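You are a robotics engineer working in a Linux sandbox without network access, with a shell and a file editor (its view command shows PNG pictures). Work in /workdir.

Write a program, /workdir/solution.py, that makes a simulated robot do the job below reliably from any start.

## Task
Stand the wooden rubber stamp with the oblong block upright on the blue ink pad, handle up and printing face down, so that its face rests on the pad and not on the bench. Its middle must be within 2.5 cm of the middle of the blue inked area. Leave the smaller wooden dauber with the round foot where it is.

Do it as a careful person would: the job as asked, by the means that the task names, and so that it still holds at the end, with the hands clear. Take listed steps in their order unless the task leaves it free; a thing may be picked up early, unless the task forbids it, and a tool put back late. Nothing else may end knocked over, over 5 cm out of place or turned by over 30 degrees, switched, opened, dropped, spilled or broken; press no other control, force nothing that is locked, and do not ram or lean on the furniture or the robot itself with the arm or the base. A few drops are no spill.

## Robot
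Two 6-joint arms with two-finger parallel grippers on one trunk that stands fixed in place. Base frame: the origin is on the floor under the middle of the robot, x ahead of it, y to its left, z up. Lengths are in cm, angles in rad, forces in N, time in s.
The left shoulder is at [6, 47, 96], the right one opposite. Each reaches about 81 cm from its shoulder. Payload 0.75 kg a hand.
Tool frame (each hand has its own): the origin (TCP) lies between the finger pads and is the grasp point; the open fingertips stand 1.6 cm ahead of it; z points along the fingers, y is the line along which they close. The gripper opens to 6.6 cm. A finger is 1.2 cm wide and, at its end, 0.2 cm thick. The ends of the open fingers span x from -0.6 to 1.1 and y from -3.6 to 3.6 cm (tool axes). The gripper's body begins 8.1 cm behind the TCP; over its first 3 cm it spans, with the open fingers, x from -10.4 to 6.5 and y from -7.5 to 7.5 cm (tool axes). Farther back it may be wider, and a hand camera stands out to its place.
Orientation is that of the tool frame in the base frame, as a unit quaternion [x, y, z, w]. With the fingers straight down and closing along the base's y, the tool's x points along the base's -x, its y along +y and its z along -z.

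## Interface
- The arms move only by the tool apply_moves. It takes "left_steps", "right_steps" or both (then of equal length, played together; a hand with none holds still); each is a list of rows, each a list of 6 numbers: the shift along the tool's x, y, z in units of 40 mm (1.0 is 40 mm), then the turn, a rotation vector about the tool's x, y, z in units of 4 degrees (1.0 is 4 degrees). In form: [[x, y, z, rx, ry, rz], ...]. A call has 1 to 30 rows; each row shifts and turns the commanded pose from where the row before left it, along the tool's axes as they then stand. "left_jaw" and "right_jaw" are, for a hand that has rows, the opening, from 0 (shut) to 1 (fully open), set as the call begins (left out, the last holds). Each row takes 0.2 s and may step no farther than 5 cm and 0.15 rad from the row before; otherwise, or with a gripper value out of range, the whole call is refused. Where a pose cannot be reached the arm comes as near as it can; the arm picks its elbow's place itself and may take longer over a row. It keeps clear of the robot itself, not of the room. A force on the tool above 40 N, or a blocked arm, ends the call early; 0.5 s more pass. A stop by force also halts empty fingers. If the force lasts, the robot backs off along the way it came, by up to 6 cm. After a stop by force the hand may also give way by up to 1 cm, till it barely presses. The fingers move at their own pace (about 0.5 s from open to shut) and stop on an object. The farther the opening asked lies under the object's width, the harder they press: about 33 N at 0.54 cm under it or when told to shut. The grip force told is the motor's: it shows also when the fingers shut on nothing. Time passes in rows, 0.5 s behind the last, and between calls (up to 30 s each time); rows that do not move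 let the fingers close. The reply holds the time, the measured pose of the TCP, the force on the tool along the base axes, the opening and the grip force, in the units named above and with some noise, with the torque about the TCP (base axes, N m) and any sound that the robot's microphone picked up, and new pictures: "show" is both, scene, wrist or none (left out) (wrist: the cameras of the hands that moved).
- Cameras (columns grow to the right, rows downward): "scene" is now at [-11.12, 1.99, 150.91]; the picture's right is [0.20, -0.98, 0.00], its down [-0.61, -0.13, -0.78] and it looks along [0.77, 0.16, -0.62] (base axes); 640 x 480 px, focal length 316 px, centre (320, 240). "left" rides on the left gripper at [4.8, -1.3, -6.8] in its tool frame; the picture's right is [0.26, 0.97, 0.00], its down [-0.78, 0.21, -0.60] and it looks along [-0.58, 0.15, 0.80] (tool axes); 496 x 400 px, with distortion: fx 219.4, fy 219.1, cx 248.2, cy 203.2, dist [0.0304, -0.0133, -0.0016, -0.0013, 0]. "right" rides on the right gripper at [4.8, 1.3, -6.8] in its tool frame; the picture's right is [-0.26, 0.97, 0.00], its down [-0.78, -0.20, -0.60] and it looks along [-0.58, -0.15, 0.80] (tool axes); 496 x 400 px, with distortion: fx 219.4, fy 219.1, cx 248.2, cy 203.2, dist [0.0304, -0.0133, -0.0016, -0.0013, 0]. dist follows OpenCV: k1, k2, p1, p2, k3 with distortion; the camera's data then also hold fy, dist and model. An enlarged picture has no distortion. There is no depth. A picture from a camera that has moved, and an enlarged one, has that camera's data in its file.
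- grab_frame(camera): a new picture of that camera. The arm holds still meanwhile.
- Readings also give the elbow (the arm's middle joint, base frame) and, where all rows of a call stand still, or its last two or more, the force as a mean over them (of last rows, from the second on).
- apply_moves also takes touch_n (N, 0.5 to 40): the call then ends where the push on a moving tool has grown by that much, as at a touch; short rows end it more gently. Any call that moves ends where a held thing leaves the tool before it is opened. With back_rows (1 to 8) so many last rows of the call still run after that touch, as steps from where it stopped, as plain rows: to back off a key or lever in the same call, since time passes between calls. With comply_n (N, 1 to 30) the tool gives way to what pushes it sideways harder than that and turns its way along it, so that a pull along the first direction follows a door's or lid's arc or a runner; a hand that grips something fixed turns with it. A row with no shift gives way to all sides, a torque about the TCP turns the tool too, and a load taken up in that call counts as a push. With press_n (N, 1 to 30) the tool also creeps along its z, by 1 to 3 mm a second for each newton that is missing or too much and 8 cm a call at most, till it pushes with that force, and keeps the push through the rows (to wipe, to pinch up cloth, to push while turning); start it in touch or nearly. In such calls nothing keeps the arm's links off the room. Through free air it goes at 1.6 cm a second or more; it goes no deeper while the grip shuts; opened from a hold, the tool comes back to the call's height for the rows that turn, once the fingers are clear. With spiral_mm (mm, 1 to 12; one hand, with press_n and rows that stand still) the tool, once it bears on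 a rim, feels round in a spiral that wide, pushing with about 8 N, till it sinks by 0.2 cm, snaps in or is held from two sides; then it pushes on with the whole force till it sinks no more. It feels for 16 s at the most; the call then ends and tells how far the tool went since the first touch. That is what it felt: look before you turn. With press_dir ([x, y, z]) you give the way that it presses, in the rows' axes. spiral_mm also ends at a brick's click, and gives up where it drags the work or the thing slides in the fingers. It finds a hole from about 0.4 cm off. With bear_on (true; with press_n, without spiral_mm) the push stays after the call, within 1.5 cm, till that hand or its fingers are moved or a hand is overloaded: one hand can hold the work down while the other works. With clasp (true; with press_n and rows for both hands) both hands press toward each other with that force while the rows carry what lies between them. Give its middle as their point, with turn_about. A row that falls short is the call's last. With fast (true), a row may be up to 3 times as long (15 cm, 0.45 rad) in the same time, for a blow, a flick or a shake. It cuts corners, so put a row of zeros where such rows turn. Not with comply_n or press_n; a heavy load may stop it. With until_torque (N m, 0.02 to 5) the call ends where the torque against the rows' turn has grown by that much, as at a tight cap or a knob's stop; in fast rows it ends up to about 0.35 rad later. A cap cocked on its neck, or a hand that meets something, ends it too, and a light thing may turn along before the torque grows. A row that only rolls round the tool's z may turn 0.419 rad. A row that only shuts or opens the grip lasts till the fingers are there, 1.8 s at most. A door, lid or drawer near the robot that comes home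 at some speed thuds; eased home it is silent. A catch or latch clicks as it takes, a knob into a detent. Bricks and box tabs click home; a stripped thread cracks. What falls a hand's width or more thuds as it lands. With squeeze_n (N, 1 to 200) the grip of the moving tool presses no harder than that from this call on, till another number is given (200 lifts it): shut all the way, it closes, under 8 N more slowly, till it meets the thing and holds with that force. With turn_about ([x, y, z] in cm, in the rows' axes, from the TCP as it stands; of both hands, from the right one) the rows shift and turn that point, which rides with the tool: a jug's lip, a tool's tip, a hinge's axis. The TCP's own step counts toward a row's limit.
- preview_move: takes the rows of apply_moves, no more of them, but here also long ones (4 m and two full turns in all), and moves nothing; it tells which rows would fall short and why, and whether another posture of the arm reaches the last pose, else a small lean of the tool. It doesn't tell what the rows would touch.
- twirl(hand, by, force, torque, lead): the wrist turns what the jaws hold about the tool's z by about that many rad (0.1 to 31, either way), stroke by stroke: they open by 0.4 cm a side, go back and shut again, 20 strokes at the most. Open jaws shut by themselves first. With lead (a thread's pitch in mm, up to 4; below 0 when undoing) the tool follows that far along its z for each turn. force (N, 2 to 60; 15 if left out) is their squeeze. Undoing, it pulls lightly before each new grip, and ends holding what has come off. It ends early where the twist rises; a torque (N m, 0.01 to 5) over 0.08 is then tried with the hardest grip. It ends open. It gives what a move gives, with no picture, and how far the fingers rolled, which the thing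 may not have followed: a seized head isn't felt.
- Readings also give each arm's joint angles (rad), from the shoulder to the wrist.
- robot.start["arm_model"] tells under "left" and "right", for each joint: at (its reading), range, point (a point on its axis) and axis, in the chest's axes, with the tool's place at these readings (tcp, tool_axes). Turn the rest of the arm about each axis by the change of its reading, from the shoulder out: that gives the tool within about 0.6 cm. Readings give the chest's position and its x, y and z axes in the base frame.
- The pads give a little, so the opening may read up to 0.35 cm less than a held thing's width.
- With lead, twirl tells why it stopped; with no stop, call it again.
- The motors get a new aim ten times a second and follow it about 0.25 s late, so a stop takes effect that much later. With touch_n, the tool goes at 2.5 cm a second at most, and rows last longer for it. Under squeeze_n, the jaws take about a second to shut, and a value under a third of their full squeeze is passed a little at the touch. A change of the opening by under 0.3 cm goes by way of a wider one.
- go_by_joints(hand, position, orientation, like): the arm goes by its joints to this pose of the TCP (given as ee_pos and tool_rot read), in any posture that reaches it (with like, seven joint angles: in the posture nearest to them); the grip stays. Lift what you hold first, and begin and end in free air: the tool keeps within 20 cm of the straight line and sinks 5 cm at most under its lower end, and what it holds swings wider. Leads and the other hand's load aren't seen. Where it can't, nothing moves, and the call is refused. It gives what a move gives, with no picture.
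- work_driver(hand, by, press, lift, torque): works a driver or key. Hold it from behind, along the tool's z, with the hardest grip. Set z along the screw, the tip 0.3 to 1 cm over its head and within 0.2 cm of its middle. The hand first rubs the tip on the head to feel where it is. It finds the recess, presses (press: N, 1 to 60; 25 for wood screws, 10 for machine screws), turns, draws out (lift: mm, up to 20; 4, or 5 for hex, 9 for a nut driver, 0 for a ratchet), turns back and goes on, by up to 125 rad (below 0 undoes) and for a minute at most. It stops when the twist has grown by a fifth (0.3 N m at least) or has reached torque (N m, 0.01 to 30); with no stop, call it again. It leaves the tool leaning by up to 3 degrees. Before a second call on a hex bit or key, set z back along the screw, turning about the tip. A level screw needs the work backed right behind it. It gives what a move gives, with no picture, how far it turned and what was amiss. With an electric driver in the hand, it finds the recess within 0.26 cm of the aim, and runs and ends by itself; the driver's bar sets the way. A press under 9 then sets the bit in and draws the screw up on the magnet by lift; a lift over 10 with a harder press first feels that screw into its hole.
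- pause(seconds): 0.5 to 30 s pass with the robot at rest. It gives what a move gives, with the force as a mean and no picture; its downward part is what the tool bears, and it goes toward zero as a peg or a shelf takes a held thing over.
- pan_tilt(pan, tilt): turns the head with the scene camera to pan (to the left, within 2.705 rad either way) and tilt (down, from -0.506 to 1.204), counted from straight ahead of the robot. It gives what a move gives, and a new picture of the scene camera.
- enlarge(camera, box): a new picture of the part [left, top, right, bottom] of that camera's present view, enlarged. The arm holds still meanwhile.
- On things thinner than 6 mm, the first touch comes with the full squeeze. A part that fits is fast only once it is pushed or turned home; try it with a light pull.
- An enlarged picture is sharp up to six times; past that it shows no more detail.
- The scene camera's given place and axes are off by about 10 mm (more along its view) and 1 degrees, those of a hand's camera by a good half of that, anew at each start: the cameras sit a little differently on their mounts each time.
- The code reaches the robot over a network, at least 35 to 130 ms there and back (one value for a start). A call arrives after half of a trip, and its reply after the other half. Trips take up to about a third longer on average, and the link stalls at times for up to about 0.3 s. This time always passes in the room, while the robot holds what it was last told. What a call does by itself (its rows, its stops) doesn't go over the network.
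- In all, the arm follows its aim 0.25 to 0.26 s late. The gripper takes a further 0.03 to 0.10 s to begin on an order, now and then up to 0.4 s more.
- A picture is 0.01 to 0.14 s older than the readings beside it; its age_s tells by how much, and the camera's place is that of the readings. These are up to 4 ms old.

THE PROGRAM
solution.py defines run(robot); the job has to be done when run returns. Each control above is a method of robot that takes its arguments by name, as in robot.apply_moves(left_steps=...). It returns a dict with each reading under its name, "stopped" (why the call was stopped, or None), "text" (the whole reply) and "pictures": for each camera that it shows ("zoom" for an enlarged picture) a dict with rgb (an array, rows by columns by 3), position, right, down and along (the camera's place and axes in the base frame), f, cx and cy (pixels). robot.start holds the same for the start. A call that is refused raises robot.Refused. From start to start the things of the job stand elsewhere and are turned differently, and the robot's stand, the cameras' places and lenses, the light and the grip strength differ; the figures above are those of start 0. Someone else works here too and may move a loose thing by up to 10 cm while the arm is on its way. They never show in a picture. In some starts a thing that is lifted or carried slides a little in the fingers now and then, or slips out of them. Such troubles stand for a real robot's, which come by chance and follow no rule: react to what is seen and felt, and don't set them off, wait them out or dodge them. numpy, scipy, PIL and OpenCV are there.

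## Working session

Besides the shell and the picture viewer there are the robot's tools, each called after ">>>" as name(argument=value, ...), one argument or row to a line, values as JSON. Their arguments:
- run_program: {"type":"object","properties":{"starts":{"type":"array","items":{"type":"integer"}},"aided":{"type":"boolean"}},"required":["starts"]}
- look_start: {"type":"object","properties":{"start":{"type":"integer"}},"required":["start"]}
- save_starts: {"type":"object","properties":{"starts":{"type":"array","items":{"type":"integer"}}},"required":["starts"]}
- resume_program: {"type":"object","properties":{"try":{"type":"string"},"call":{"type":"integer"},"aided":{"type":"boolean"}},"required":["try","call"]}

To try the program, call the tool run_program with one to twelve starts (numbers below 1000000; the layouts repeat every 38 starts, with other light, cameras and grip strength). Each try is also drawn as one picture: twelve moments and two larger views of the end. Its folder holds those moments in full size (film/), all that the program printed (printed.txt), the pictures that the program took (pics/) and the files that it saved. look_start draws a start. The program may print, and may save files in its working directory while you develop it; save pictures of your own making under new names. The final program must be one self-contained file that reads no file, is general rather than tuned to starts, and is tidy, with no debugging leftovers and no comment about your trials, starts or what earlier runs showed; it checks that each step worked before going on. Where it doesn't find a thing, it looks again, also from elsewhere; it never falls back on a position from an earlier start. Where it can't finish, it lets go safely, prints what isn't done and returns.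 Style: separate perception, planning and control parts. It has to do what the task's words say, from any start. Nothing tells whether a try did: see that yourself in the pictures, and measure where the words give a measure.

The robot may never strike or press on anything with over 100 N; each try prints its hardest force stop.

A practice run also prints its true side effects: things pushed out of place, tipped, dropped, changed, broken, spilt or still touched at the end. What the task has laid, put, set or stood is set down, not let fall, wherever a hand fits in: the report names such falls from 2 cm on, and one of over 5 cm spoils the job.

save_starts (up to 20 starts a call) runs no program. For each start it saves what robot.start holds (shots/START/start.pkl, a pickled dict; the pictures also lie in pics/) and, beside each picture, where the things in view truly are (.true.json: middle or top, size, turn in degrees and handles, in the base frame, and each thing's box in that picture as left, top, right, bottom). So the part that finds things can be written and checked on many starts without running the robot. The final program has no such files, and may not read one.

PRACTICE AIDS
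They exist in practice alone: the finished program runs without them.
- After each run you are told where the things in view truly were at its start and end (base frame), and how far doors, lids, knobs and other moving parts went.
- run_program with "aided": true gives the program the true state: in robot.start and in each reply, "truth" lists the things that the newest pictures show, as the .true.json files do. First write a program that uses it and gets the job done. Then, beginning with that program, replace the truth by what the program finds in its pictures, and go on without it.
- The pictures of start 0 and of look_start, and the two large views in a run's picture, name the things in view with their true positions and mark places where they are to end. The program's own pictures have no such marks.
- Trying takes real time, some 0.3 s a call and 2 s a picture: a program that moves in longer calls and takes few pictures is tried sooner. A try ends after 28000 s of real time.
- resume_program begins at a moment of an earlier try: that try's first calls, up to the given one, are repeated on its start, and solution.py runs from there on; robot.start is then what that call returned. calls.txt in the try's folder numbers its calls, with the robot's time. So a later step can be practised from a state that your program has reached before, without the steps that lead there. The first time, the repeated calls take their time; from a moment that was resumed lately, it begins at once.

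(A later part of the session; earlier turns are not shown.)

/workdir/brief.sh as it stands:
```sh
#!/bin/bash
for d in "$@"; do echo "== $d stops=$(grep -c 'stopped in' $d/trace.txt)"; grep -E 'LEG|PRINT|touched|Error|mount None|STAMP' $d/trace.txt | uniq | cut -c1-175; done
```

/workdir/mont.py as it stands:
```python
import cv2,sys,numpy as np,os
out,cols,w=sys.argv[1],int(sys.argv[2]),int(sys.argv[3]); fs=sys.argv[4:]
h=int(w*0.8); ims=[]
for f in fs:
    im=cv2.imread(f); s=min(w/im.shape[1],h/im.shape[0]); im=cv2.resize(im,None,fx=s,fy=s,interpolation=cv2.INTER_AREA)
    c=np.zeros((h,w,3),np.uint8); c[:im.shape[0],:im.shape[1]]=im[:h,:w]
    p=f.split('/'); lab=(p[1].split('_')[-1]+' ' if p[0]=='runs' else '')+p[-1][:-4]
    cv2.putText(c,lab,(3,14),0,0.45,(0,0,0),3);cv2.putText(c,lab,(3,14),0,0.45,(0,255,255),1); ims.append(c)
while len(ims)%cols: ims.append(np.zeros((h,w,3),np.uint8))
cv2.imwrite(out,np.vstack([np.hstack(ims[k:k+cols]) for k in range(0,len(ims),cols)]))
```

>>> run_program(
  starts=[19],
  aided=true,
)

```text
start 19: the program ran to its end; ended at 155 s after 102 calls; force stops 0; side effects: none; picture: runs/011_start19/film.png
truly, at the start (base frame, cm): rubber stamp middle [61.8, -1.7, 86.8], turned 4.0 degrees; ink pad top [56.3, 1.8, 86.4], turned -87.0 degrees; ink pad middle [59.9, 2.0, 85.8], turned -87.0 degrees
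truly, at the end (base frame, cm): rubber stamp middle [55.9, 2.0, 90.3], turned -71.0 degrees; ink pad top [56.2, 2.1, 86.4], turned -87.0 degrees; surface plate middle [63.0, -22.3, 86.5], turned -90.0 degrees
truly, parts that move: vice jaw slides from 0 (shut) to 80 (open) mm: -0 at the start, -0 to -0 on the way, -0 at the end; vice screw bar turns from 0 (shut) to 200 (open) degrees: -0 at the start, -0 to -0 on the way, -0 at the end
Done: the stamp stands on the pad, 0.2 cm from the middle of the ink.
```

```bash
cd /workdir && grep -v 'err \[\|slack' runs/011_start19/trace.txt | cut -c1-160 | sed -n '12,$p'
```

```text
  STAMP match 0.910 mid [65.34 -1.87 86.27] yaw 4 tilt 87 roll 1
  planner 2400 relays [1.6s]
  LEG right block cost 8.3 (grasp 2.1) open 4.2 [62.34 -5.28 87.63] az10 dip34 roll3 -> relay [ 62.93 -49.43  87.56] az45 dip35 roll-0 [0.4s]
  -- hover
      #16 t29.4 r rows30 p[54.01, -6.9, 94.3] F[-10 -12   3] w4.20/0 
      #17 t30.4 r rows2 p[54.01, -6.86, 94.32] F[-10 -10   1] w4.20/0 
    track#18 stamp match 0.842 at [ 1.45  4.97 12.33] jump [ 1.46 -0.18 -2.31] twist [-3.41 -4.22 -2.4 ]
  LEG right block cost 7.7 (grasp 1.2) open 4.2 [62.75 -5.13 87.36] az-4 dip34 roll3 -> relay [ 67.29 -48.94  87.28] az60 dip35 roll-0 [0.5s]
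  -- approach
      #19 t32.5 r rows4 p[54.03, -6.81, 94.33] F[ -8 -10   2] w4.20/0 
      #20 t35.1 r rows10 p[57.55, -6.15, 90.45] F[-13 -18   2] w4.20/0 
    track#21 stamp match 0.833 at [1.32 5.85 6.03] jump [-0.28  0.15 -0.25] twist [ 1.39 -0.88 -0.89]
      #22 t37.2 r rows6 p[58.57, -5.09, 88.69] F[-17 -20   4] w4.20/0 
    track#23 stamp match 0.918 at [0.19 4.9  4.16] jump [-0.09  0.06  0.  ] twist [1.72 2.97 1.3 ]
      #24 t38.6 r rows3 p[59.24, -5.96, 88.7] F[-10 -10  -3] w4.20/0 
    track#25 stamp match 0.945 at [0.65 5.86 3.48] jump [-0.05  0.05  0.15] twist [0.77 1.86 0.26]
      #26 t40.2 r rows4 p[59.89, -5.66, 87.57] F[-16 -17   4] w4.20/0 
    track#27 stamp match 0.936 at [-0.12  5.6   2.25] jump [-0.15  0.02 -0.01] twist [0.16 2.84 2.02]
  -- take
      #28 t42.0 r rows4 p[59.94, -5.65, 87.56] F[-15 -16   5] w1.60/27 
      TRUE stamp [62.2, -1.9, 86.9] -3.0 86 84.9
      TRUE pad [56.2, 2.1, 86.4] -87.0
      #29 t43.8 r rows6 p[60.14, -5.49, 89.47] F[11 14 -8] w1.60/27 
      TRUE stamp [62.4, -1.8, 88.9] -4.0 84 86.8
      #30 t45.2 r rows4 p[60.23, -5.4, 90.79] F[-2 -1 -9] w1.60/27 
      TRUE stamp [62.4, -1.7, 90.3] -3.0 84 88.1
  -- carry
    held#31 match 0.947 pinch [-0.13 -0.17  0.62] twist [-4.22  0.35 -3.7 ]
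    placement relay cost 5.0 [ 66.95 -49.09  87.22] az55 dip35 roll1; stamp mid [ 66.   -45.    85.99] yaw 60 tilt 90 roll 0
      #32 t47.9 r rows9 p[62.31, -10.22, 95.36] F[13 13 -7] w1.60/27 
      TRUE stamp [64.6, -6.6, 94.6] -5.0 87 92.7
    held#33 match 0.909 pinch [-0.12 -0.18  0.61] twist [-0.   -0.01 -0.05]
    placement relay cost 5.0 [ 66.95 -49.07  87.22] az55 dip35 roll1; stamp mid [ 66.   -45.    85.99] yaw 60 tilt 90 roll 0
      #34 t54.9 r rows30 p[63.62, -41.89, 95.57] F[2 0 4] w1.60/27 
      TRUE stamp [62.3, -38.3, 93.5] 49.0 87 90.8
      #35 t58.4 r rows15 p[63.64, -49.47, 89.07] F[-13   5   3] w1.60/27 
      TRUE stamp [62.1, -45.6, 87.3] 57.0 90 85.6
    held#36 match 0.944 pinch [-0.1  -0.2   0.61] twist [-0.08 -0.13  0.26]
    placement relay cost 5.0 [ 66.94 -49.05  87.23] az55 dip35 roll1; stamp mid [ 66.   -45.    85.99] yaw 60 tilt 90 roll 0
      #37 t60.3 r rows5 p[63.82, -49.62, 89.7] F[-7  4  2] w1.60/27 
      TRUE stamp [62.3, -45.7, 87.9] 57.0 90 86.2
    held#38 match 0.943 pinch [-0.1  -0.2   0.62] twist [-0.02 -0.08  0.11]
    placement relay cost 5.0 [ 66.93 -49.06  87.24] az55 dip35 roll0; stamp mid [ 66.   -45.    85.99] yaw 60 tilt 90 roll -0
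  -- set_down
      #39 t62.1 r rows4 p[64.05, -49.63, 89.53] F[-6  1  4] w1.60/27 
      TRUE stamp [62.6, -45.8, 87.7] 57.0 92 85.9
      #40 t63.7 r rows5 p[64.11, -49.63, 88.52] F[-12   4   4] w1.60/27 
      TRUE stamp [62.6, -45.7, 86.7] 56.0 91 84.9
      #41 t64.9 r rows3 p[64.17, -49.62, 88.48] F[-1 -1  5] w1.60/28 
      TRUE stamp [62.7, -45.7, 86.7] 56.0 91 84.9
      #42 t66.0 r rows3 p[64.2, -49.6, 88.42] F[-12   1   7] w1.60/27 
      TRUE stamp [62.7, -45.7, 86.6] 56.0 91 84.9
      #43 t67.2 r rows3 p[64.23, -49.57, 88.38] F[ 1 -2  7] w1.60/27 
      TRUE stamp [62.7, -45.6, 86.6] 56.0 90 84.9
      #44 t68.4 r rows3 p[64.27, -49.57, 88.26] F[-18   5   9] w1.60/27 
      TRUE stamp [62.8, -45.6, 86.6] 56.0 90 84.9
      #45 t69.6 r rows3 p[64.28, -49.56, 88.26] F[-5  1  5] w1.60/27 
    touched at 0.80
  -- let_go
      #46 t71.2 r rows4 p[64.32, -49.6, 88.09] F[ 4 -2  3] w4.18/0 
      TRUE stamp [62.8, -45.6, 86.6] 56.0 89 84.9
      #47 t72.8 r rows5 p[64.64, -49.73, 90.49] F[11 -4 -6] w4.18/0 
      #48 t74.8 r rows7 p[62.58, -52.37, 96.96] F[14 -4 -5] w4.18/0 
      #49 t80.3 r rows25 p[35.74, -48.53, 110.96] F[12 -3  7] w6.60/0 
  pad match 0.981 [59.41  1.99 85.8 ] yaw -88
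  STAMP match 0.936 mid [ 66.18 -46.38  86.02] yaw 56 tilt 90 roll -0
  planner 2400 relays [1.5s]
  LEG right knob cost 0.5 (grasp 0.1) open 5.2 [ 64.18 -45.02  86.57] az-34 dip55 roll-0 -> PAD [58.91  1.83 92.13] az17 dip36 roll-180 [0.3s]
  -- hover
      #55 t90.1 r rows24 p[56.69, -41.38, 96.51] F[-15  -4   0] w5.19/0 
    track#56 stamp match 0.952 at [ 1.91 -1.4  12.33] jump [ 1.24 -0.2   0.3 ] twist [ 2.49  1.08 -0.54]
  LEG right knob cost 0.5 (grasp 0.1) open 5.2 [ 64.22 -45.05  86.57] az-34 dip60 roll0 -> PAD [58.9   1.83 92.09] az17 dip31 roll-180 [0.3s]
  -- approach
      #57 t92.0 r rows4 p[56.77, -41.36, 96.6] F[-11  -4   0] w5.19/0 
      #58 t95.3 r rows14 p[59.4, -44.11, 90.25] F[-18  -3   0] w5.19/0 
    track#59 stamp match 0.963 at [0.43 0.21 4.83] jump [-0.25  0.18 -0.4 ] twist [0.22 0.41 0.2 ]
      #60 t96.7 r rows3 p[59.92, -44.06, 90.88] F[-17  -5  -1] w5.19/0 
    track#61 stamp match 0.960 at [ 1.2  -0.16  5.02] jump [ 0.08 -0.02 -0.15] twist [-0.03  0.88 -0.18]
      #62 t98.7 r rows6 p[60.73, -44.65, 88.19] F[-15  -1   3] w5.19/0 
    track#63 stamp match 0.966 at [ 0.54 -0.13  2.09] jump [-0.17 -0.02 -0.1 ] twist [-0.11  1.   -0.2 ]
      #64 t100.2 r rows4 p[61.18, -44.83, 86.71] F[-18  -2   2] w5.20/0 
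    track#65 stamp match 0.970 at [ 0.13 -0.22  0.44] jump [-0.08  0.01 -0.14] twist [-0.27  1.51 -0.1 ]
  -- take
      #66 t102.0 r rows4 p[61.22, -44.85, 86.7] F[-16  -1   4] w2.82/27 
      TRUE stamp [62.9, -45.6, 86.6] 55.0 89 84.9
      #67 t103.8 r rows6 p[61.63, -44.99, 88.82] F[ 7  2 -7] w2.82/27 
      TRUE stamp [63.2, -45.7, 88.8] 55.0 90 87.1
      #68 t105.2 r rows4 p[61.78, -44.96, 90.23] F[ 3  1 -9] w2.82/27 
      TRUE stamp [63.4, -45.7, 90.2] 54.0 91 88.4
  -- carry
    held#69 match 0.987 pinch [ 0.02 -0.18  0.68] twist [0.03 0.02 0.05]
    placement PAD cost 0.0 [58.89  1.64 92.33] az17 dip31 roll180; stamp mid [59.41  1.99 89.7 ] yaw -73 tilt 0 roll -0
      #70 t107.5 r rows8 p[63.12, -41.52, 90.72] F[-19  -4   0] w2.82/27 
      TRUE stamp [65.0, -41.7, 90.8] 71.0 93 88.7
    held#71 match 0.986 pinch [-0.   -0.19  0.73] twist [0.04 0.01 0.02]
    placement PAD cost 0.0 [58.87  1.63 92.38] az17 dip31 roll180; stamp mid [59.41  1.99 89.7 ] yaw -73 tilt 0 roll -0
      #72 t109.9 r rows8 p[64.76, -38.06, 93.96] F[-2 -2 -8] w2.81/27 
      TRUE stamp [66.7, -37.7, 94.1] 87.0 96 91.4
    held#73 match 0.980 pinch [-0.08 -0.2   0.91] twist [ 0.12  0.02 -0.07]
    placement PAD cost 0.0 [58.76  1.58 92.54] az17 dip31 roll180; stamp mid [59.41  1.99 89.7 ] yaw -73 tilt 0 roll 0
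      #74 t112.1 r rows7 p[65.46, -35.11, 94.69] F[-16  -6   2] w2.81/26 
      TRUE stamp [67.3, -34.3, 94.8] 101.0 94 91.8
    held#75 match 0.976 pinch [-0.14 -0.22  1.03] twist [0.04 0.04 0.02]
    placement PAD cost 0.0 [58.7   1.54 92.65] az17 dip31 roll180; stamp mid [59.41  1.99 89.7 ] yaw -73 tilt 0 roll -0
      #76 t114.3 r rows7 p[66.15, -31.35, 95.04] F[-20  -9  -1] w2.81/27 
      TRUE stamp [67.8, -30.0, 95.0] 119.0 90 92.0
    held#77 match 0.977 pinch [-0.1  -0.18  0.94] twist [-0.13  0.01  0.16]
    placement PAD cost 0.0 [58.74  1.59 92.57] az17 dip31 roll180; stamp mid [59.41  1.99 89.7 ] yaw -73 tilt 0 roll 0
      #78 t121.4 r rows30 p[61.73, -3.23, 97.36] F[-19 -20   0] w2.81/27 
      TRUE stamp [61.6, -2.3, 95.8] -77.0 9 91.4
      #79 t123.2 r rows6 p[60.93, -1.36, 97.56] F[-18 -21  -1] w2.81/27 
      TRUE stamp [60.8, -0.5, 95.9] -71.0 4 91.9
    held#80 match 0.987 pinch [ 0.05 -0.17  0.69] twist [-0.08  0.01  0.07]
    track#80 pad match 0.984 at [-11.67  -4.12   2.93] jump [-0.01  0.56  0.1 ] twist [-1.12 -0.11  0.33]
    placement PAD cost 0.0 [58.87  1.64 92.32] az17 dip31 roll180; stamp mid [59.41  1.99 89.7 ] yaw -73 tilt 0 roll 0
      #81 t125.6 r rows8 p[56.0, 1.11, 95.12] F[ 8 11  2] w2.81/27 
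      TRUE stamp [55.8, 2.0, 93.5] -72.0 4 89.4
    held#82 match 0.987 pinch [ 0.08 -0.15  0.68] twist [-0.    0.01  0.01]
    placement PAD cost 0.0 [58.86  1.66 92.29] az17 dip31 roll180; stamp mid [59.41  1.99 89.7 ] yaw -73 tilt 0 roll 0
  -- set_down
      #83 t127.3 r rows5 p[55.81, 1.52, 94.99] F[ -8 -11   2] w2.81/26 
      TRUE stamp [55.7, 2.4, 93.4] -71.0 5 89.3
      #84 t129.1 r rows6 p[55.99, 1.31, 93.91] F[3 4 5] w2.81/27 
      TRUE stamp [55.8, 2.2, 92.3] -71.0 5 88.1
      #85 t130.3 r rows3 p[55.98, 1.26, 93.26] F[-6 -7  3] w2.81/27 
      TRUE stamp [55.8, 2.1, 91.6] -71.0 4 87.5
      #86 t131.5 r rows3 p[55.99, 1.25, 93.23] F[1 3 4] w2.81/27 
      #87 t132.7 r rows3 p[55.98, 1.18, 92.91] F[-2 -3  4] w2.81/26 
      TRUE stamp [55.8, 2.1, 91.3] -71.0 4 87.2
      #88 t133.8 r rows3 p[55.88, 1.17, 92.38] F[ -9 -12   2] w2.81/27 
      TRUE stamp [55.7, 2.0, 90.8] -71.0 3 86.7
      #89 t135.0 r rows3 p[55.88, 1.13, 92.11] F[ -7 -10   3] w2.81/26 
      TRUE stamp [55.7, 2.0, 90.4] -71.0 3 86.4
      #90 t136.2 r rows3 p[55.96, 1.13, 92.09] F[1 2 4] w2.81/27 
      TRUE stamp [55.8, 2.0, 90.4] -71.0 3 86.4
      #91 t137.4 r rows3 p[55.97, 1.12, 92.06] F[ -7 -10   6] w2.81/26 
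      #92 t138.6 r rows3 p[55.94, 1.1, 92.03] F[-10 -15   3] w2.81/26 
      TRUE stamp [55.7, 1.9, 90.4] -71.0 3 86.4
    touched at -0.45
  -- let_go
      #93 t140.6 r rows4 p[55.98, 1.09, 92.11] F[2 2 1] w6.60/0 
      TRUE stamp [55.9, 2.0, 90.3] -71.0 0 86.4
      #94 t142.2 r rows5 p[56.0, 0.98, 94.06] F[ 9 12 -6] w6.60/0 
      #95 t144.2 r rows7 p[52.76, -0.0, 100.53] F[16 20 -3] w6.60/0 
      #96 t150.7 r rows30 p[45.72, -43.36, 109.29] F[15  3  5] w6.60/0 
      #97 t153.7 r rows12 p[35.43, -48.2, 110.09] F[13  0  7] w6.60/0 
  pad match 0.899 [59.48  1.98 85.73] yaw -88
  STAMP match 0.901 mid [59.31  1.83 89.65] yaw 110 tilt 0 roll 0
PRINT Done: the stamp stands on the pad, 0.2 cm from the middle of the ink.
```

>>> run_program(
  starts=[7,13,16,18,3,8,9,10,12,15,17,5],
  aided=true,
)

```text
start 7: the program ran to its end; ended at 170 s after 111 calls; force stops 0; side effects: none; picture: runs/012_start7/film.png
truly, at the start (base frame, cm): rubber stamp middle [59.8, 10.5, 86.6], turned -39.0 degrees; ink pad top [59.9, 21.4, 86.4], turned 129.0 degrees; ink pad middle [57.1, 19.2, 85.8], turned 129.0 degrees; surface plate middle [59.4, -6.0, 86.5], turned -90.0 degrees
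truly, at the end (base frame, cm): rubber stamp middle [59.3, 21.8, 90.3], turned -62.0 degrees; ink pad top [59.9, 21.4, 86.4], turned 129.0 degrees; ink pad middle [57.1, 19.2, 85.8], turned 129.0 degrees
truly, parts that move: pulse button slides from 0 (shut) to 4 (open) mm: -0 at the start, -0 to -0 on the way, -0 at the end; demagnetizer switch turns from 0 (shut) to 60 (open) degrees: 0 at the start, 0 to 0 on the way, 0 at the end
Starting over: the stamp is not where it was.
Done: the stamp stands on the pad, 0.6 cm from the middle of the ink.

start 13: the program ran to its end; ended at 191 s after 123 calls; force stops 2, the hardest at 40 N; side effects: none; picture: runs/012_start13/film.png
truly, at the start (base frame, cm): rubber stamp middle [67.0, -5.0, 86.8], turned 1.0 degrees; ink pad top [59.8, -2.4, 86.4], turned -77.0 degrees; ink pad middle [63.3, -1.6, 85.8], turned -77.0 degrees
truly, at the end (base frame, cm): rubber stamp middle [59.8, -2.3, 90.3], turned 90.0 degrees; ink pad top [59.8, -2.3, 86.4], turned -78.0 degrees
truly, parts that move: vice jaw slides from 0 (shut) to 80 (open) mm: -0 at the start, -0 to -0 on the way, -0 at the end; vice screw bar turns from 0 (shut) to 200 (open) degrees: -0 at the start, -0 to -0 on the way, -0 at the end
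Starting over: stopped in row 9 (right hand): the held thing left the tool; the commanded pose is now the measured one.
Done: the stamp stands on the pad, 0.3 cm from the middle of the ink.

start 16: the program ran to its end; ended at 224 s after 139 calls; force stops 0; side effects: none; picture: runs/012_start16/film.png
truly, at the start (base frame, cm): rubber stamp middle [58.0, -13.2, 86.8], turned -4.0 degrees; ink pad top [52.1, -3.9, 86.4], turned -129.0 degrees; ink pad middle [54.9, -6.2, 85.8], turned -129.0 degrees; surface plate middle [58.4, -26.0, 86.5], turned -90.0 degrees
truly, at the end (base frame, cm): rubber stamp middle [51.5, -3.9, 90.3], turned -107.0 degrees; ink pad top [52.1, -3.9, 86.4], turned -129.0 degrees; surface plate middle [58.4, -26.0, 86.5], turned -90.0 degrees
truly, parts that move: vice jaw slides from 0 (shut) to 80 (open) mm: -0 at the start, -0 to -0 on the way, -0 at the end; vice screw bar turns from 0 (shut) to 200 (open) degrees: -0 at the start, -0 to -0 on the way, -0 at the end
Starting over: the stamp is not where it was.
Done: the stamp stands on the pad, 0.4 cm from the middle of the ink.

start 18: the program ran to its end; ended at 152 s after 110 calls; force stops 11, the hardest at 40 N; side effects: none; picture: runs/012_start18/film.png
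truly, at the start (base frame, cm): rubber stamp middle [69.1, -1.0, 86.6], turned 0.0 degrees; ink pad top [66.8, 16.8, 86.4], turned -148.0 degrees
truly, at the end (base frame, cm): rubber stamp middle [66.6, 17.3, 90.3], turned -132.0 degrees; ink pad top [66.8, 16.8, 86.4], turned -148.0 degrees
Done: the stamp stands on the pad, 0.6 cm from the middle of the ink.

start 3: the program ran to its end; ended at 81 s after 52 calls; force stops 0; side effects: none; picture: runs/012_start3/film.png
truly, at the start (base frame, cm): rubber stamp middle [61.2, 6.1, 86.6], turned 18.0 degrees; ink pad top [68.4, 17.5, 86.4], turned 174.0 degrees
truly, at the end (base frame, cm): rubber stamp middle [68.2, 17.7, 90.3], turned -164.0 degrees; ink pad top [68.2, 17.5, 86.4], turned 175.0 degrees
truly, parts that move: pulse button slides from 0 (shut) to 4 (open) mm: -0 at the start, -0 to -0 on the way, -0 at the end; press ram slides from 0 (shut) to 45 (open) mm: -0 at the start, -0 to -0 on the way, -0 at the end
Done: the stamp stands on the pad, 0.4 cm from the middle of the ink.

start 8: the program ran to its end; ended at 271 s after 179 calls; force stops 0; side effects: none; picture: runs/012_start8/film.png
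truly, at the start (base frame, cm): rubber stamp middle [62.0, -5.9, 86.6], turned 0.0 degrees; ink pad top [61.2, 15.4, 86.4], turned -179.0 degrees; ink pad middle [61.3, 11.8, 85.8], turned -179.0 degrees
truly, at the end (base frame, cm): rubber stamp middle [60.9, 15.3, 90.3], turned -163.0 degrees; ink pad top [61.2, 15.4, 86.4], turned -179.0 degrees; surface plate middle [63.0, -26.0, 86.5], turned -90.0 degrees
truly, parts that move: vice jaw slides from 0 (shut) to 80 (open) mm: -0 at the start, -0 to -0 on the way, -0 at the end; vice screw bar turns from 0 (shut) to 200 (open) degrees: -0 at the start, -0 to -0 on the way, -0 at the end
Starting over: the stamp is not where it was.
Done: the stamp stands on the pad, 0.0 cm from the middle of the ink.

start 9: the program ran to its end; ended at 84 s after 58 calls; force stops 2, the hardest at 40 N; side effects: none; picture: runs/012_start9/film.png
truly, at the start (base frame, cm): rubber stamp middle [62.0, 2.3, 86.6], turned 0.0 degrees; ink pad top [67.3, 11.9, 86.4], turned 85.0 degrees
truly, at the end (base frame, cm): rubber stamp middle [67.0, 12.1, 90.3], turned -102.0 degrees; ink pad top [67.3, 11.8, 86.4], turned 85.0 degrees
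Done: the stamp stands on the pad, 0.6 cm from the middle of the ink.

start 10: the program ran to its end; ended at 140 s after 93 calls; force stops 0; side effects: none; picture: runs/012_start10/film.png
truly, at the start (base frame, cm): rubber stamp middle [65.3, -5.9, 86.6], turned 0.0 degrees; ink pad top [64.1, 17.3, 86.4], turned 77.0 degrees
truly, at the end (base frame, cm): rubber stamp middle [63.7, 17.0, 90.3], turned -102.0 degrees; ink pad top [64.1, 17.3, 86.4], turned 77.0 degrees
truly, parts that move: pulse button slides from 0 (shut) to 4 (open) mm: -0 at the start, -0 to -0 on the way, -0 at the end
Done: the stamp stands on the pad, 0.2 cm from the middle of the ink.

start 12: the program ran to its end; ended at 166 s after 105 calls; force stops 0; side effects: none; picture: runs/012_start12/film.png
truly, at the start (base frame, cm): rubber stamp middle [58.2, -11.0, 86.6], turned 0.0 degrees; ink pad top [58.1, 9.3, 86.4], turned -163.0 degrees; surface plate middle [59.2, -31.0, 86.5], turned -90.0 degrees; ink pad middle [59.2, 5.9, 85.8], turned -163.0 degrees
truly, at the end (base frame, cm): rubber stamp middle [58.8, 9.5, 90.3], turned -6.0 degrees; ink pad top [58.1, 9.3, 86.4], turned -163.0 degrees; surface plate middle [59.2, -31.0, 86.5], turned -90.0 degrees
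truly, parts that move: vice jaw slides from 0 (shut) to 80 (open) mm: -0 at the start, -0 to -0 on the way, -0 at the end; vice screw bar turns from 0 (shut) to 200 (open) degrees: -0 at the start, -0 to -0 on the way, -0 at the end; pulse button slides from 0 (shut) to 4 (open) mm: -0 at the start, -0 to -0 on the way, -0 at the end
Starting over: the stamp is not where it was.
Done: the stamp stands on the pad, 0.9 cm from the middle of the ink.

start 15: the program ran to its end; ended at 77 s after 55 calls; force stops 0; side effects: none; picture: runs/012_start15/film.png
truly, at the start (base frame, cm): rubber stamp middle [57.4, -6.0, 86.6], turned 0.0 degrees; ink pad top [55.6, 14.0, 86.4], turned 156.0 degrees; ink pad middle [54.1, 10.7, 85.8], turned 156.0 degrees
truly, at the end (base frame, cm): rubber stamp middle [55.1, 14.6, 90.3], turned -36.0 degrees; ink pad top [55.6, 14.0, 86.4], turned 156.0 degrees; surface plate middle [58.4, -26.0, 86.5], turned -90.0 degrees
Done: the stamp stands on the pad, 0.8 cm from the middle of the ink.

start 17: the program ran to its end; ended at 146 s after 95 calls; force stops 0; side effects: none; picture: runs/012_start17/film.png
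truly, at the start (base frame, cm): rubber stamp middle [57.2, -11.8, 86.6], turned 1.0 degrees; ink pad top [56.6, -2.0, 86.4], turned -99.0 degrees; surface plate middle [58.2, -31.0, 86.5], turned -90.0 degrees; ink pad middle [60.2, -2.6, 85.8], turned -99.0 degrees
truly, at the end (base frame, cm): rubber stamp middle [56.4, -2.2, 90.3], turned -83.0 degrees; ink pad top [56.6, -2.0, 86.4], turned -99.0 degrees; surface plate middle [58.2, -31.0, 86.5], turned -90.0 degrees
truly, parts that move: vice jaw slides from 0 (shut) to 80 (open) mm: -0 at the start, -0 to -0 on the way, -0 at the end; vice screw bar turns from 0 (shut) to 200 (open) degrees: -0 at the start, -0 to -0 on the way, -0 at the end
Done: the stamp stands on the pad, 0.2 cm from the middle of the ink.

start 5: the program ran to its end; ended at 83 s after 56 calls; force stops 0; side effects: none; picture: runs/012_start5/film.png
truly, at the start (base frame, cm): rubber stamp middle [57.9, 3.6, 87.5], turned 0.0 degrees; ink pad top [59.5, 10.8, 86.4], turned 90.0 degrees; ink pad middle [55.9, 10.8, 85.8], turned 90.0 degrees; surface plate middle [59.0, -16.0, 86.5], turned -90.0 degrees
truly, at the end (base frame, cm): rubber stamp middle [58.6, 10.9, 90.3], turned -106.0 degrees; ink pad top [59.0, 10.5, 86.4], turned 86.0 degrees
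Done: the stamp stands on the pad, 0.4 cm from the middle of the ink.
```

```bash
cd /workdir && ./brief.sh runs/012_start{7,13,16,8,12} | cut -c1-160; for s in 7 16 8 12; do echo "-- $s"; grep -B5 'PRINT Starting' runs/012_start$s/trace.txt | grep -v 'err \[' | cut -c1-140; done; echo -- 13;  grep -B8 -A12 'PRINT Starting' runs/012_start13/trace.txt | grep -v 'err \[' | cut -c1-170
```

```text
== runs/012_start7 stops=0
  STAMP match 0.865 mid [57.73 11.73 85.49] yaw -38 tilt 90 roll 0
  LEG left knob cost 2.6 (grasp 2.0) open 5.2 [59.17 13.7  86.02] az-93 dip50 roll0 -> PAD [57.33 22.48 91.6 ] az23 dip32 roll137 [0.5s]
  LEG left block cost 4.4 (grasp 0.2) open 4.2 [53.72 10.98 86.04] az-38 dip50 roll-0 -> relay [56.22 35.   86.03] az30 dip50 roll-0 [0.5s]
PRINT Starting over: the stamp is not where it was.
  STAMP match 0.854 mid [63.99 11.68 85.49] yaw -39 tilt 90 roll 0
  LEG left block cost 4.2 (grasp 0.2) open 4.2 [59.96 10.96 86.02] az-39 dip46 roll0 -> relay [58.18 35.33 86.01] az15 dip46 roll0 [0.4s]
  LEG left block cost 4.2 (grasp 0.2) open 4.2 [59.96 10.96 86.02] az-39 dip46 roll0 -> relay [59.19 34.98 86.01] az30 dip46 roll0 [0.4s]
    touched at 0.79
  STAMP match 0.879 mid [59.41 37.84 85.49] yaw 20 tilt 90 roll 0
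  LEG left knob cost 0.1 (grasp 0.1) open 5.2 [58.52 40.21 85.99] az-70 dip42 roll-0 -> PAD [57.3  22.57 91.71] az29 dip49 roll-180 [0.2s]
    touched at 0.06
  STAMP match 0.896 mid [57.39 23.24 89.18] yaw 117 tilt 0 roll 0
PRINT Done: the stamp stands on the pad, 0.6 cm from the middle of the ink.
== runs/012_start13 stops=4
  STAMP match 0.904 mid [67.17 -5.33 86.84] yaw 1 tilt 87 roll -2
  LEG right block cost 5.4 (grasp 0.7) open 4.2 [64.49 -8.51 87.68] az8 dip39 roll3 -> relay [ 66.23 -55.13  87.46] az45 dip38 roll-0 [0.4s]
  LEG right block cost 5.1 (grasp 0.7) open 4.2 [64.51 -8.51 87.7 ] az8 dip43 roll4 -> relay [ 66.25 -55.11  87.48] az45 dip42 roll-0 [0.4s]
    touched at 0.09
  STAMP match 0.959 mid [ 67.35 -52.09  86.54] yaw 47 tilt 90 roll 0
  LEG right knob cost 0.1 (grasp 0.1) open 5.2 [ 65.53 -50.37  87.06] az-43 dip46 roll-0 -> PAD [59.33 -2.82 92.72] az23 dip45 roll-180 [0.2s]
  LEG right knob cost 0.1 (grasp 0.1) open 5.2 [ 65.53 -50.37  87.06] az-43 dip46 roll-0 -> PAD [59.31 -2.78 92.72] az18 dip45 roll-180 [0.2s]
PRINT Starting over: stopped in row 9 (right hand): the held thing left the tool; the commanded pose is now the measured one.
  STAMP match 0.720 mid [ 66.18 -41.55  86.55] yaw -146 tilt 90 roll -0
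  LEG right knob cost 3.5 (grasp 2.6) open 5.2 [ 67.44 -43.67  87.07] az84 dip46 roll0 -> PAD [59.4  -2.98 92.67] az60 dip33 roll-130 [0.3s]
  LEG right knob cost 4.3 (grasp 2.6) open 5.2 [ 67.44 -43.67  87.07] az84 dip46 roll0 -> PAD [59.4  -2.98 92.67] az60 dip33 roll-130 [0.4s]
    touched at 0.45
  STAMP match 0.851 mid [60.05 -2.55 90.19] yaw 89 tilt 0 roll -0
PRINT Done: the stamp stands on the pad, 0.3 cm from the middle of the ink.
== runs/012_start16 stops=0
  mount None
  STAMP match 0.906 mid [ 59.65 -14.97  87.92] yaw -5 tilt 87 roll -2
  LEG right knob cost 5.9 (grasp 0.9) open 5.2 [ 59.78 -12.9   88.85] az70 dip60 roll0 -> relay [ 59.37 -51.97  88.46] az85 dip62 roll-6 [0.4s]
  LEG right knob cost 5.4 (grasp 0.5) open 5.2 [ 59.82 -12.91  88.85] az80 dip60 roll0 -> relay [ 60.05 -50.11  88.46] az-99 dip63 roll-5 [0.4s]
    touched at 0.06
  STAMP match 0.948 mid [ 59.7  -54.76  87.66] yaw 17 tilt 90 roll 0
  LEG right knob cost 0.6 (grasp 0.4) open 5.2 [ 59.03 -52.32  88.16] az-88 dip42 roll-0 -> PAD [53.09 -5.38 93.88] az-8 dip46 roll-158 [0.5s]
  LEG right knob cost 0.4 (grasp 0.2) open 5.2 [ 59.01 -52.32  88.16] az-83 dip42 roll-0 -> PAD [53.1  -5.36 93.88] az-14 dip48 roll-165 [0.4s]
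PRINT Starting over: the stamp is not where it was.
  STAMP match 0.936 mid [ 64.88 -48.68  87.66] yaw 19 tilt 90 roll -0
  LEG right knob cost 0.8 (grasp 0.5) open 5.2 [ 64.06 -46.3   88.48] az-76 dip60 roll0 -> PAD [52.8  -5.27 93.88] az-17 dip30 roll-174 [0.4s]
  LEG right knob cost 1.0 (grasp 0.5) open 5.2 [ 64.04 -46.3   88.48] az-71 dip60 roll-0 -> PAD [52.8  -5.26 93.88] az-20 dip31 roll-180 [0.5s]
    touched at -0.50
  STAMP match 0.909 mid [53.19 -5.46 91.3 ] yaw 72 tilt 0 roll -0
PRINT Done: the stamp stands on the pad, 0.4 cm from the middle of the ink.
== runs/012_start8 stops=0
  mount None
  STAMP match 0.892 mid [63.39 -5.73 87.61] yaw -0 tilt 89 roll 0
  LEG right block cost 5.8 (grasp 0.3) open 4.2 [60.65 -8.81 88.12] az5 dip42 roll0 -> relay [63.24 -7.11 88.12] az45 dip42 roll-0 [0.5s]
  LEG right block cost 5.7 (grasp 0.2) open 4.2 [60.67 -8.79 88.14] az-0 dip46 roll-0 -> relay [63.26 -7.09 88.13] az45 dip46 roll0 [0.6s]
PRINT Starting over: the stamp is not where it was.
  STAMP match 0.895 mid [ 61.52 -12.05  87.6 ] yaw -2 tilt 90 roll -0
  LEG right knob cost 10.9 (grasp 0.7) open 5.2 [61.56 -9.98 88.41] az78 dip60 roll0 -> relay [ 67.   -43.18  88.42] az50 dip60 roll-0 [0.3s]
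  LEG right knob cost 11.0 (grasp 0.7) open 5.2 [61.56 -9.98 88.41] az78 dip60 roll0 -> relay [ 67.   -43.18  88.42] az50 dip60 roll-0 [0.3s]
    touched at -0.17
  STAMP match 0.888 mid [ 65.74 -44.98  87.56] yaw -27 tilt 90 roll 0
  LEG right block cost 6.4 (grasp 0.2) open 4.2 [ 61.93 -46.48  88.09] az-27 dip46 roll0 -> relay [63.26 -7.09 88.11] az45 dip46 roll0 [0.8s]
  LEG right block cost 6.5 (grasp 0.2) open 4.2 [ 61.93 -46.48  88.09] az-27 dip46 roll0 -> relay [63.26 -7.09 88.11] az45 dip46 roll0 [0.8s]
    touched at 0.90
  STAMP match 0.921 mid [63.07 -3.15 87.58] yaw 41 tilt 90 roll -0
  LEG left knob cost 1.3 (grasp 0.1) open 5.2 [61.38 -1.21 88.06] az-49 dip38 roll0 -> PAD [62.4  16.24 93.82] az-74 dip53 roll-180 [0.3s]
  LEG left knob cost 1.0 (grasp 0.1) open 5.2 [61.4  -1.19 88.06] az-54 dip38 roll0 -> PAD [62.38 16.23 93.82] az-67 dip52 roll-172 [0.2s]
    touched at 0.04
  STAMP match 0.924 mid [62.58 15.78 91.24] yaw 15 tilt 0 roll 0
PRINT Done: the stamp stands on the pad, 0.0 cm from the middle of the ink.
== runs/012_start12 stops=0
  STAMP match 0.905 mid [ 60.47 -12.23  86.74] yaw -1 tilt 90 roll -0
  LEG right block cost 9.5 (grasp 0.2) open 4.2 [ 57.7  -15.27  87.25] az-1 dip42 roll-0 -> relay [ 61.16 -57.68  87.27] az15 dip42 roll0 [0.8s]
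  LEG right block cost 9.3 (grasp 0.2) open 4.2 [ 57.96 -15.27  87.32] az-1 dip80 roll0 -> relay [ 60.43 -18.92  87.33] az45 dip80 roll0 [0.8s]
  LEG right block cost 9.3 (grasp 0.2) open 4.2 [ 57.96 -15.27  87.32] az-1 dip80 roll0 -> relay [ 60.43 -18.92  87.33] az45 dip80 roll0 [0.7s]
PRINT Starting over: the stamp is not where it was.
  STAMP match 0.899 mid [68.75 -6.47 86.75] yaw -0 tilt 90 roll 0
  LEG right block cost 7.6 (grasp 0.3) open 4.2 [66.01 -9.56 87.27] az5 dip42 roll-0 -> relay [ 68.17 -58.03  87.26] az30 dip42 roll-0 [0.4s]
  LEG right block cost 7.5 (grasp 0.3) open 4.2 [66.01 -9.56 87.27] az5 dip42 roll-0 -> relay [ 68.17 -58.03  87.26] az30 dip42 roll-0 [0.4s]
    touched at 0.80
  STAMP match 0.944 mid [ 69.1  -55.3   86.73] yaw 44 tilt 90 roll -0
  LEG right knob cost 3.4 (grasp 0.4) open 5.2 [ 67.45 -53.6   87.28] az-31 dip60 roll-0 -> PAD [59.95  7.76 92.79] az64 dip29 roll163 [0.6s]
  LEG right knob cost 2.9 (grasp 0.4) open 5.2 [ 67.45 -53.6   87.28] az-31 dip60 roll-0 -> PAD [60.    7.74 92.79] az69 dip29 roll163 [0.7s]
    touched at 1.34
  STAMP match 0.919 mid [60.99  8.45 90.42] yaw -7 tilt 0 roll 0
PRINT Done: the stamp stands on the pad, 0.9 cm from the middle of the ink.
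-- 7
  LEG left block cost 4.4 (grasp 0.2) open 4.2 [53.72 10.98 86.04] az-38 dip50 roll-0 -> relay [56.22 35.   86.03] az30 dip50 roll-0 [0.5s]
      #18 t35.4 l rows23 p[51.24, 12.58, 94.39] F[ 17 -12  -1] w4.20/0 
      TRUE stamp [66.1, 10.4, 86.6] -40.0 89 84.9
    track#19 stamp match 0.874 at [-4.93 11.14 15.28] jump [-3.62  5.66  2.87] twist [-6.83 -1.13 -1.24]
PRINT Starting over: the stamp is not where it was.
-- 16
      #79 t131.2 r rows4 p[57.65, -42.51, 95.78] F[-3 -2  2] w5.18/0 
      #80 t135.4 r rows18 p[56.52, -49.77, 89.1] F[20  6 -5] w5.18/0 
      TRUE stamp [63.3, -46.7, 86.6] 21.0 89 84.9
    track#81 stamp match 0.986 at [ 4.2   6.45 -0.46] jump [ 3.36  6.56 -4.92] twist [ 0.8  -0.27 -2.31]
PRINT Starting over: the stamp is not where it was.
-- 8
      #22 t39.2 r rows4 p[53.08, -9.12, 95.98] F[ -9 -11   1] w4.20/0 
      #23 t42.4 r rows13 p[56.78, -8.68, 90.28] F[-12 -14   2] w4.20/0 
      TRUE stamp [60.1, -12.2, 86.6] -2.0 89 84.9
    track#24 stamp match 0.937 at [ 0.35 -1.74  4.96] jump [ 1.1  -6.06 -2.17] twist [ 4.71 -1.49  1.66]
PRINT Starting over: the stamp is not where it was.
-- 12
      #20 t36.2 r rows4 p[53.87, -14.72, 96.57] F[-19 -13  -5] w4.20/0 
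      #21 t38.7 r rows10 p[55.16, -14.46, 91.97] F[-13  -8   1] w4.20/0 
      TRUE stamp [66.4, -5.2, 86.6] 0.0 89 84.9
    track#22 stamp match 0.000 at [-1.79  5.27  6.35] jump [0. 0. 0.] twist [0. 0. 0.]
PRINT Starting over: the stamp is not where it was.
-- 13
      #70 t111.9 r rows10 p[67.43, -43.26, 92.77] F[-21  -6  -2] w2.82/32 
      TRUE stamp [69.7, -42.6, 93.1] 78.0 90 90.6
      TRUE stamp [69.7, -42.5, 93.1] 78.0 89 90.6
    held#71 match 0.982 pinch [ 0.07 -0.12  0.6 ] twist [ 0.07  0.04 -0.05]
    placement PAD cost 0.0 [59.4  -2.92 92.88] az23 dip45 roll180; stamp mid [59.79 -2.63 90.21] yaw -67 tilt 0 roll -0
      #72 t114.7 r rows9 p[68.51, -39.83, 94.7] F[13  4  2] w0.00/25 ['stopped in row 9 (right hand): the held thing left the tool; the commanded pose is now the measured
      TRUE stamp [65.0, -40.7, 86.6] 34.0 89 84.9
PRINT Starting over: stopped in row 9 (right hand): the held thing left the tool; the commanded pose is now the measured one.
  -- break_off
  -- let_go
      #73 t116.2 r rows4 p[68.5, -39.9, 94.59] F[14  4  2] w5.21/0 
      #74 t118.0 r rows5 p[68.49, -40.05, 98.25] F[ 9  2 -5] w5.21/0 
      #75 t120.2 r rows8 p[65.56, -38.97, 104.7] F[ 1 -1 -9] w5.21/0 
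      #76 t124.6 r rows19 p[35.71, -48.0, 110.63] F[13  0  6] w6.60/0 
  pad match 0.985 [59.78 -2.63 86.31] yaw -77
  STAMP match 0.720 mid [ 66.18 -41.55  86.55] yaw -146 tilt 90 roll -0
  planner 2160 relays [1.2s]
```

```bash
cd /workdir && grep -A60 'STAMP match 0.720' runs/012_start13/trace.txt | grep -v 'err \[' | cut -c1-150 | head -40; ls runs/012_start13/ov_0[789]*; python mont.py tmp/a.png 3 520 runs/012_start13/ov_08[0-9].jpg
```

```text
  STAMP match 0.720 mid [ 66.18 -41.55  86.55] yaw -146 tilt 90 roll -0
  planner 2160 relays [1.2s]
  LEG right knob cost 3.5 (grasp 2.6) open 5.2 [ 67.44 -43.67  87.07] az84 dip46 roll0 -> PAD [59.4  -2.98 92.67] az60 dip33 roll-130 [0.3s]
  -- hover
      #82 t136.0 r rows30 p[64.5, -50.26, 95.12] F[-30  10  -3] w5.20/0 
      #83 t136.9 r rows1 p[64.51, -50.27, 95.13] F[-27  10  -2] w5.20/0 
    track#84 stamp match 0.895 at [-0.43 -1.07 10.7 ] jump [-2.   -0.73 -0.59] twist [-1.02 -0.62 -2.43]
    slack [-0.86  0.58  1.01] [ 5.46 -1.01 -1.66]
  LEG right knob cost 4.3 (grasp 2.6) open 5.2 [ 67.44 -43.67  87.07] az84 dip46 roll0 -> PAD [59.4  -2.98 92.67] az60 dip33 roll-130 [0.4s]
  -- approach
      #85 t139.0 r rows4 p[64.52, -50.29, 95.14] F[-24   9  -1] w5.20/0 
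      #86 t142.0 r rows12 p[65.89, -45.26, 92.05] F[-22   5   0] w5.20/0 
    track#87 stamp match 0.930 at [ 1.38 -0.53  4.58] jump [ 0.   -0.05 -0.32] twist [-0.14 -0.27 -0.01]
    slack [-0.83  0.34  1.23] [ 5.6  -0.99 -1.6 ]
      #88 t144.1 r rows6 p[66.54, -43.81, 89.63] F[-34   7   0] w5.20/0 
    track#89 stamp match 0.949 at [ 0.74 -0.02  1.65] jump [-0.04 -0.   -0.14] twist [ 1.27 -0.57  0.45]
    slack [-0.85  0.26  1.36] [ 5.71 -1.12 -1.88]
      #90 t145.8 r rows4 p[66.63, -43.51, 88.06] F[29 -7 -1] w5.17/0 
    track#91 stamp match 0.938 at [-0.09 -0.    0.23] jump [ 0.03 -0.05 -0.07] twist [2.17 2.93 0.67]
    slack [-0.8   0.19  1.39] [ 5.71 -1.12 -1.88]
      #92 t147.1 r rows2 p[66.66, -43.46, 88.04] F[36 -7 -2] w5.19/0 
    track#93 stamp match 0.941 at [-0.06 -0.01  0.2 ] jump [ 0.01 -0.03  0.01] twist [2.17 2.74 0.19]
    slack [-0.77  0.19  1.37] [ 5.71 -1.12 -1.88]
      #94 t148.4 r rows2 p[66.78, -43.51, 88.85] F[-8  1 -8] w5.20/0 
    track#95 stamp match 0.946 at [0.45 0.16 0.76] jump [-0.03  0.04 -0.04] twist [-0.15  2.33  1.56]
    slack [-0.82  0.18  1.42] [ 5.71 -1.12 -1.88]
      #96 t149.7 r rows2 p[66.35, -43.53, 88.09] F[37 -8 -3] w5.21/0 
    track#97 stamp match 0.935 at [-0.11 -0.3   0.28] jump [ 0.02 -0.04  0.02] twist [2.31 2.63 0.15]
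    slack [-0.78  0.18  1.4 ] [ 5.71 -1.12 -1.88]
  -- take
      #98 t151.5 r rows4 p[66.32, -43.56, 88.12] F[33 -7  0] w3.08/32 
      TRUE stamp [65.0, -40.4, 86.7] 28.0 90 84.9
      #99 t154.2 r rows6 p[66.54, -43.69, 90.99] F[26 -4 -5] w2.99/32 
      TRUE stamp [65.7, -40.5, 88.0] 19.0 63 84.8
  -- carry
    held#100 match 0.977 pinch [-0.09 -0.11  0.94] twist [19.53 24.58  0.89]
    placement PAD cost 2.0 [59.51 -3.   93.53] az43 dip56 roll-125; stamp mid [60.05 -2.39 90.48] yaw -88 tilt 7 roll -3
      #101 t159.9 r rows23 p[56.38, -4.48, 99.82] F[5 5 7] w2.92/30 
      TRUE stamp [57.1, -3.3, 96.7] 93.0 12 92.3
    held#102 match 0.976 pinch [-0.05 -0.16  1.02] twist [ 0.71 -2.02  1.17]
runs/012_start13/ov_071.jpg
runs/012_start13/ov_081.jpg
runs/012_start13/ov_084.jpg
runs/012_start13/ov_087.jpg
runs/012_start13/ov_089.jpg
runs/012_start13/ov_091.jpg
runs/012_start13/ov_093.jpg
runs/012_start13/ov_095.jpg
runs/012_start13/ov_097.jpg
```

View /workdir/tmp/a.png

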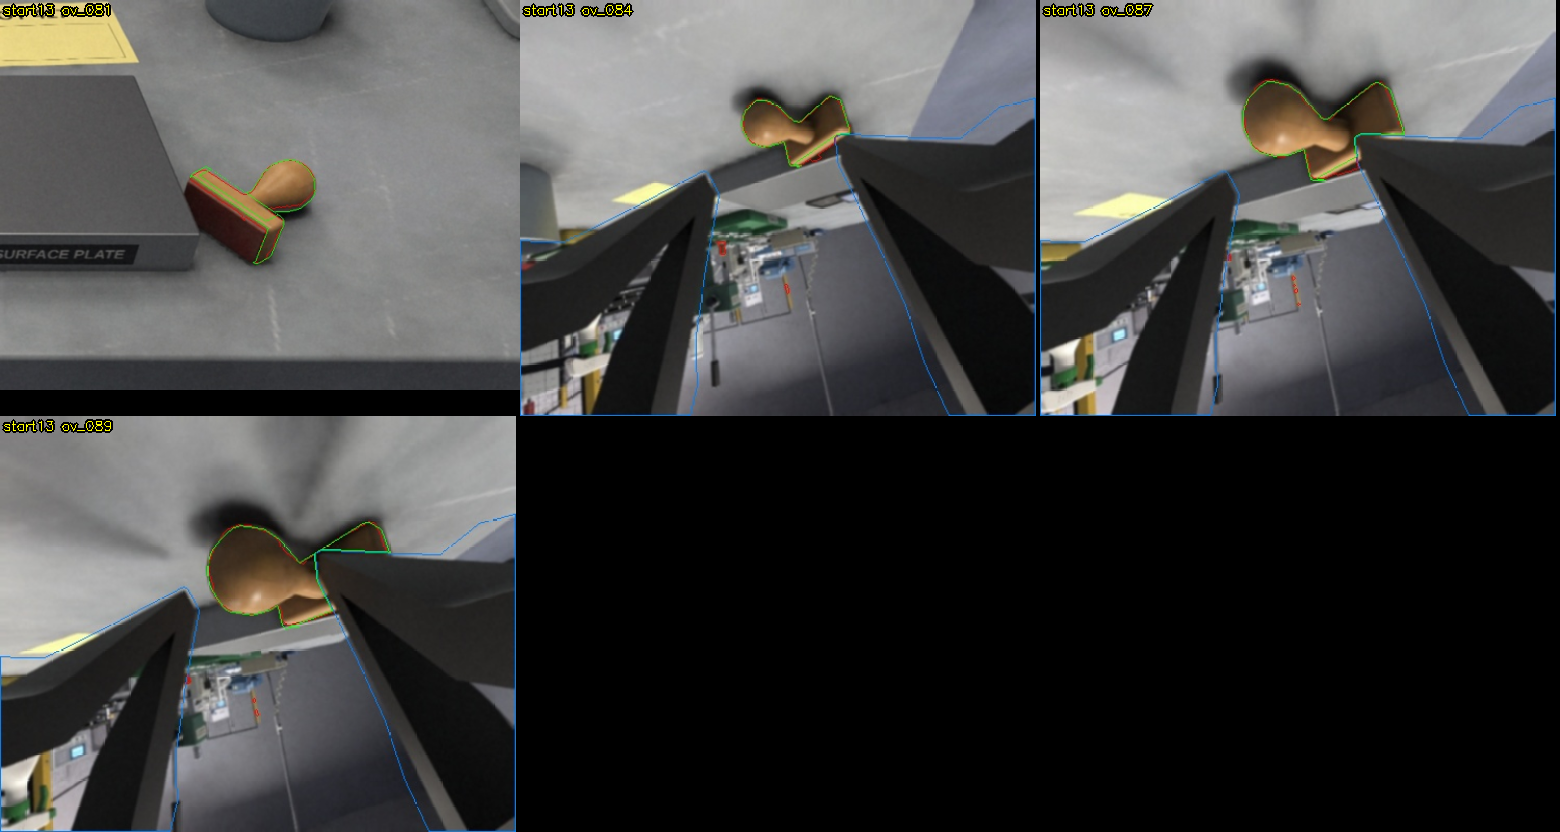

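```bash
cd /workdir && grep -oh '"name": *"[^"]*"' shots/*/pics/*.true.json | sort | uniq -c; cat tmp/u5.py; ls tmp | head -80; ls runs | wc -l
```

```text
    210 "name": "ink pad"
    120 "name": "rubber stamp"
     60 "name": "surface plate"
"""survey on logged pictures against the truth"""
import os
os.environ['OMP_NUM_THREADS']='1'
import sys,pickle,glob,numpy as np,cv2,time,subprocess
sys.path.insert(0,'/workdir')
import core
from core import *
from multiprocessing import Pool
np.set_printoptions(precision=2,suppress=True,linewidth=200)
class Fake:
    def __init__(s,log,k): s.pics=[];k+=1
    def enlarge(s,camera,box):
        k=np.argmin([np.abs(np.array(p[1]['box'])-box).sum() for p in s.pics]);return s.pics[k][2]
L={}
for n in ('locate_stamp','locate_pad'):
    def g(*a,f=getattr(core,n),n=n):
        r=f(*a)
        if n not in L or r.match>L[n][0].match: L[n]=(r,a[0])
        return r
    setattr(core,n,g)
def one(d):
    log=pickle.load(open(d+'/log.pkl','rb'));out=[];last=None
    for k,(n,kw,r) in enumerate(log):
        if n!='pan_tilt' or not r.get('truth'): continue
        T={t['name']:t for t in r['truth']};ts,tp=T['rubber stamp'],T['ink pad'];tp=[t for t in r['truth'] if t['name']=='ink pad' and 'top' in t][0]
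        if ts['centre']==last: continue
        last=ts['centre'];f=Fake(log,k);j=k+1
        while j<len(log) and log[j][0]=='enlarge': f.pics.append(log[j]);j+=1
        L.clear();sc=Surveyor(f,None).study('scene',r);name='%s_%d'%(d.split('start')[1],k)
        if sc is None: out.append((name,None));continue
        e=(placed(sc.stamp,STAMP_MIDDLE)-sc.pad[:3,3])-(np.array(ts['centre'])-tp['top'])
        s,v=L['locate_stamp'];im=np.clip(v.image[...,::-1],0,255).astype(np.uint8).copy()
        for m,c in ((v.wood(),(0,0,255)),(v.silhouette(STAMP,s.frame),(0,255,0)),(v.cover(INK.parts,sc.pad),(0,255,255))):
            b=border(m);im[b[:,1],b[:,0]]=c
        cv2.imwrite('tmp/ov/s%s.jpg'%name,im[80:400,120:520])
        b=sc.bench;h=np.clip((b.heights-b.level)*60,0,255);cv2.imwrite('tmp/ov/m%s.png'%name,np.dstack([h,h,np.where(b.inland>0,h,128)])[::-1,::-1].astype(np.uint8))
        out.append((name,ts['tilt'],lean(sc.stamp)/DEG,e,(nearest_rest(sc.stamp)[1]/DEG-ts['yaw']+90)%180-90,s.match,L['locate_pad'][0].match,sc.offset,norm((np.array(ts['centre'])-tp['top'])[:2])))
    return out
R=sum(Pool(2).map(one,sys.argv[1:],1),[])
for r in sorted(R,key=lambda r:(r[1] or 0)>45):
    print(r[0],'NONE') if r[1] is None else print('%-8s tilt %3.0f/%3.0f err %s yaw %.0f match %.2f pad %.2f off %.2f/%.2f'%r)
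subprocess.run(['python','mont.py','tmp/a.png','4','480']+['tmp/ov/s%s.jpg'%r[0] for r in R if r[1] is not None and r[1]<45][:12])
subprocess.run(['python','mont.py','tmp/b.png','6','320']+['tmp/ov/m%s.png'%r[0] for r in R if r[1] is not None][:36])
a.png
b.png
core_009.py
crops.png
e1.py
e2.py
e3.py
e4.py
e5.py
e6.py
e7.py
ed.py
feas.py
m0.png
m12.png
m18.png
m6.png
o00.png
o01.png
o02.png
o03.png
o04.png
o05.png
o06.png
o07.png
o08.png
o09.png
o10.png
o11.png
o12.png
o13.png
o14.png
o15.png
o16.png
o17.png
o18.png
o19.png
o20.png
o21.png
o22.png
o23.png
o24.png
o25.png
o26.png
o27.png
o28.png
o29.png
o30.png
o31.png
o32.png
o33.png
o34.png
o35.png
o36.png
o37.png
o38.png
o39.png
o40.png
o41.png
o42.png
o43.png
o44.png
o45.png
o46.png
o47.png
o48.png
o49.png
o50.png
o51.png
o52.png
o53.png
o54.png
o55.png
o56.png
o57.png
o58.png
o59.png
o60.png
o61.png
o62.png
61
```

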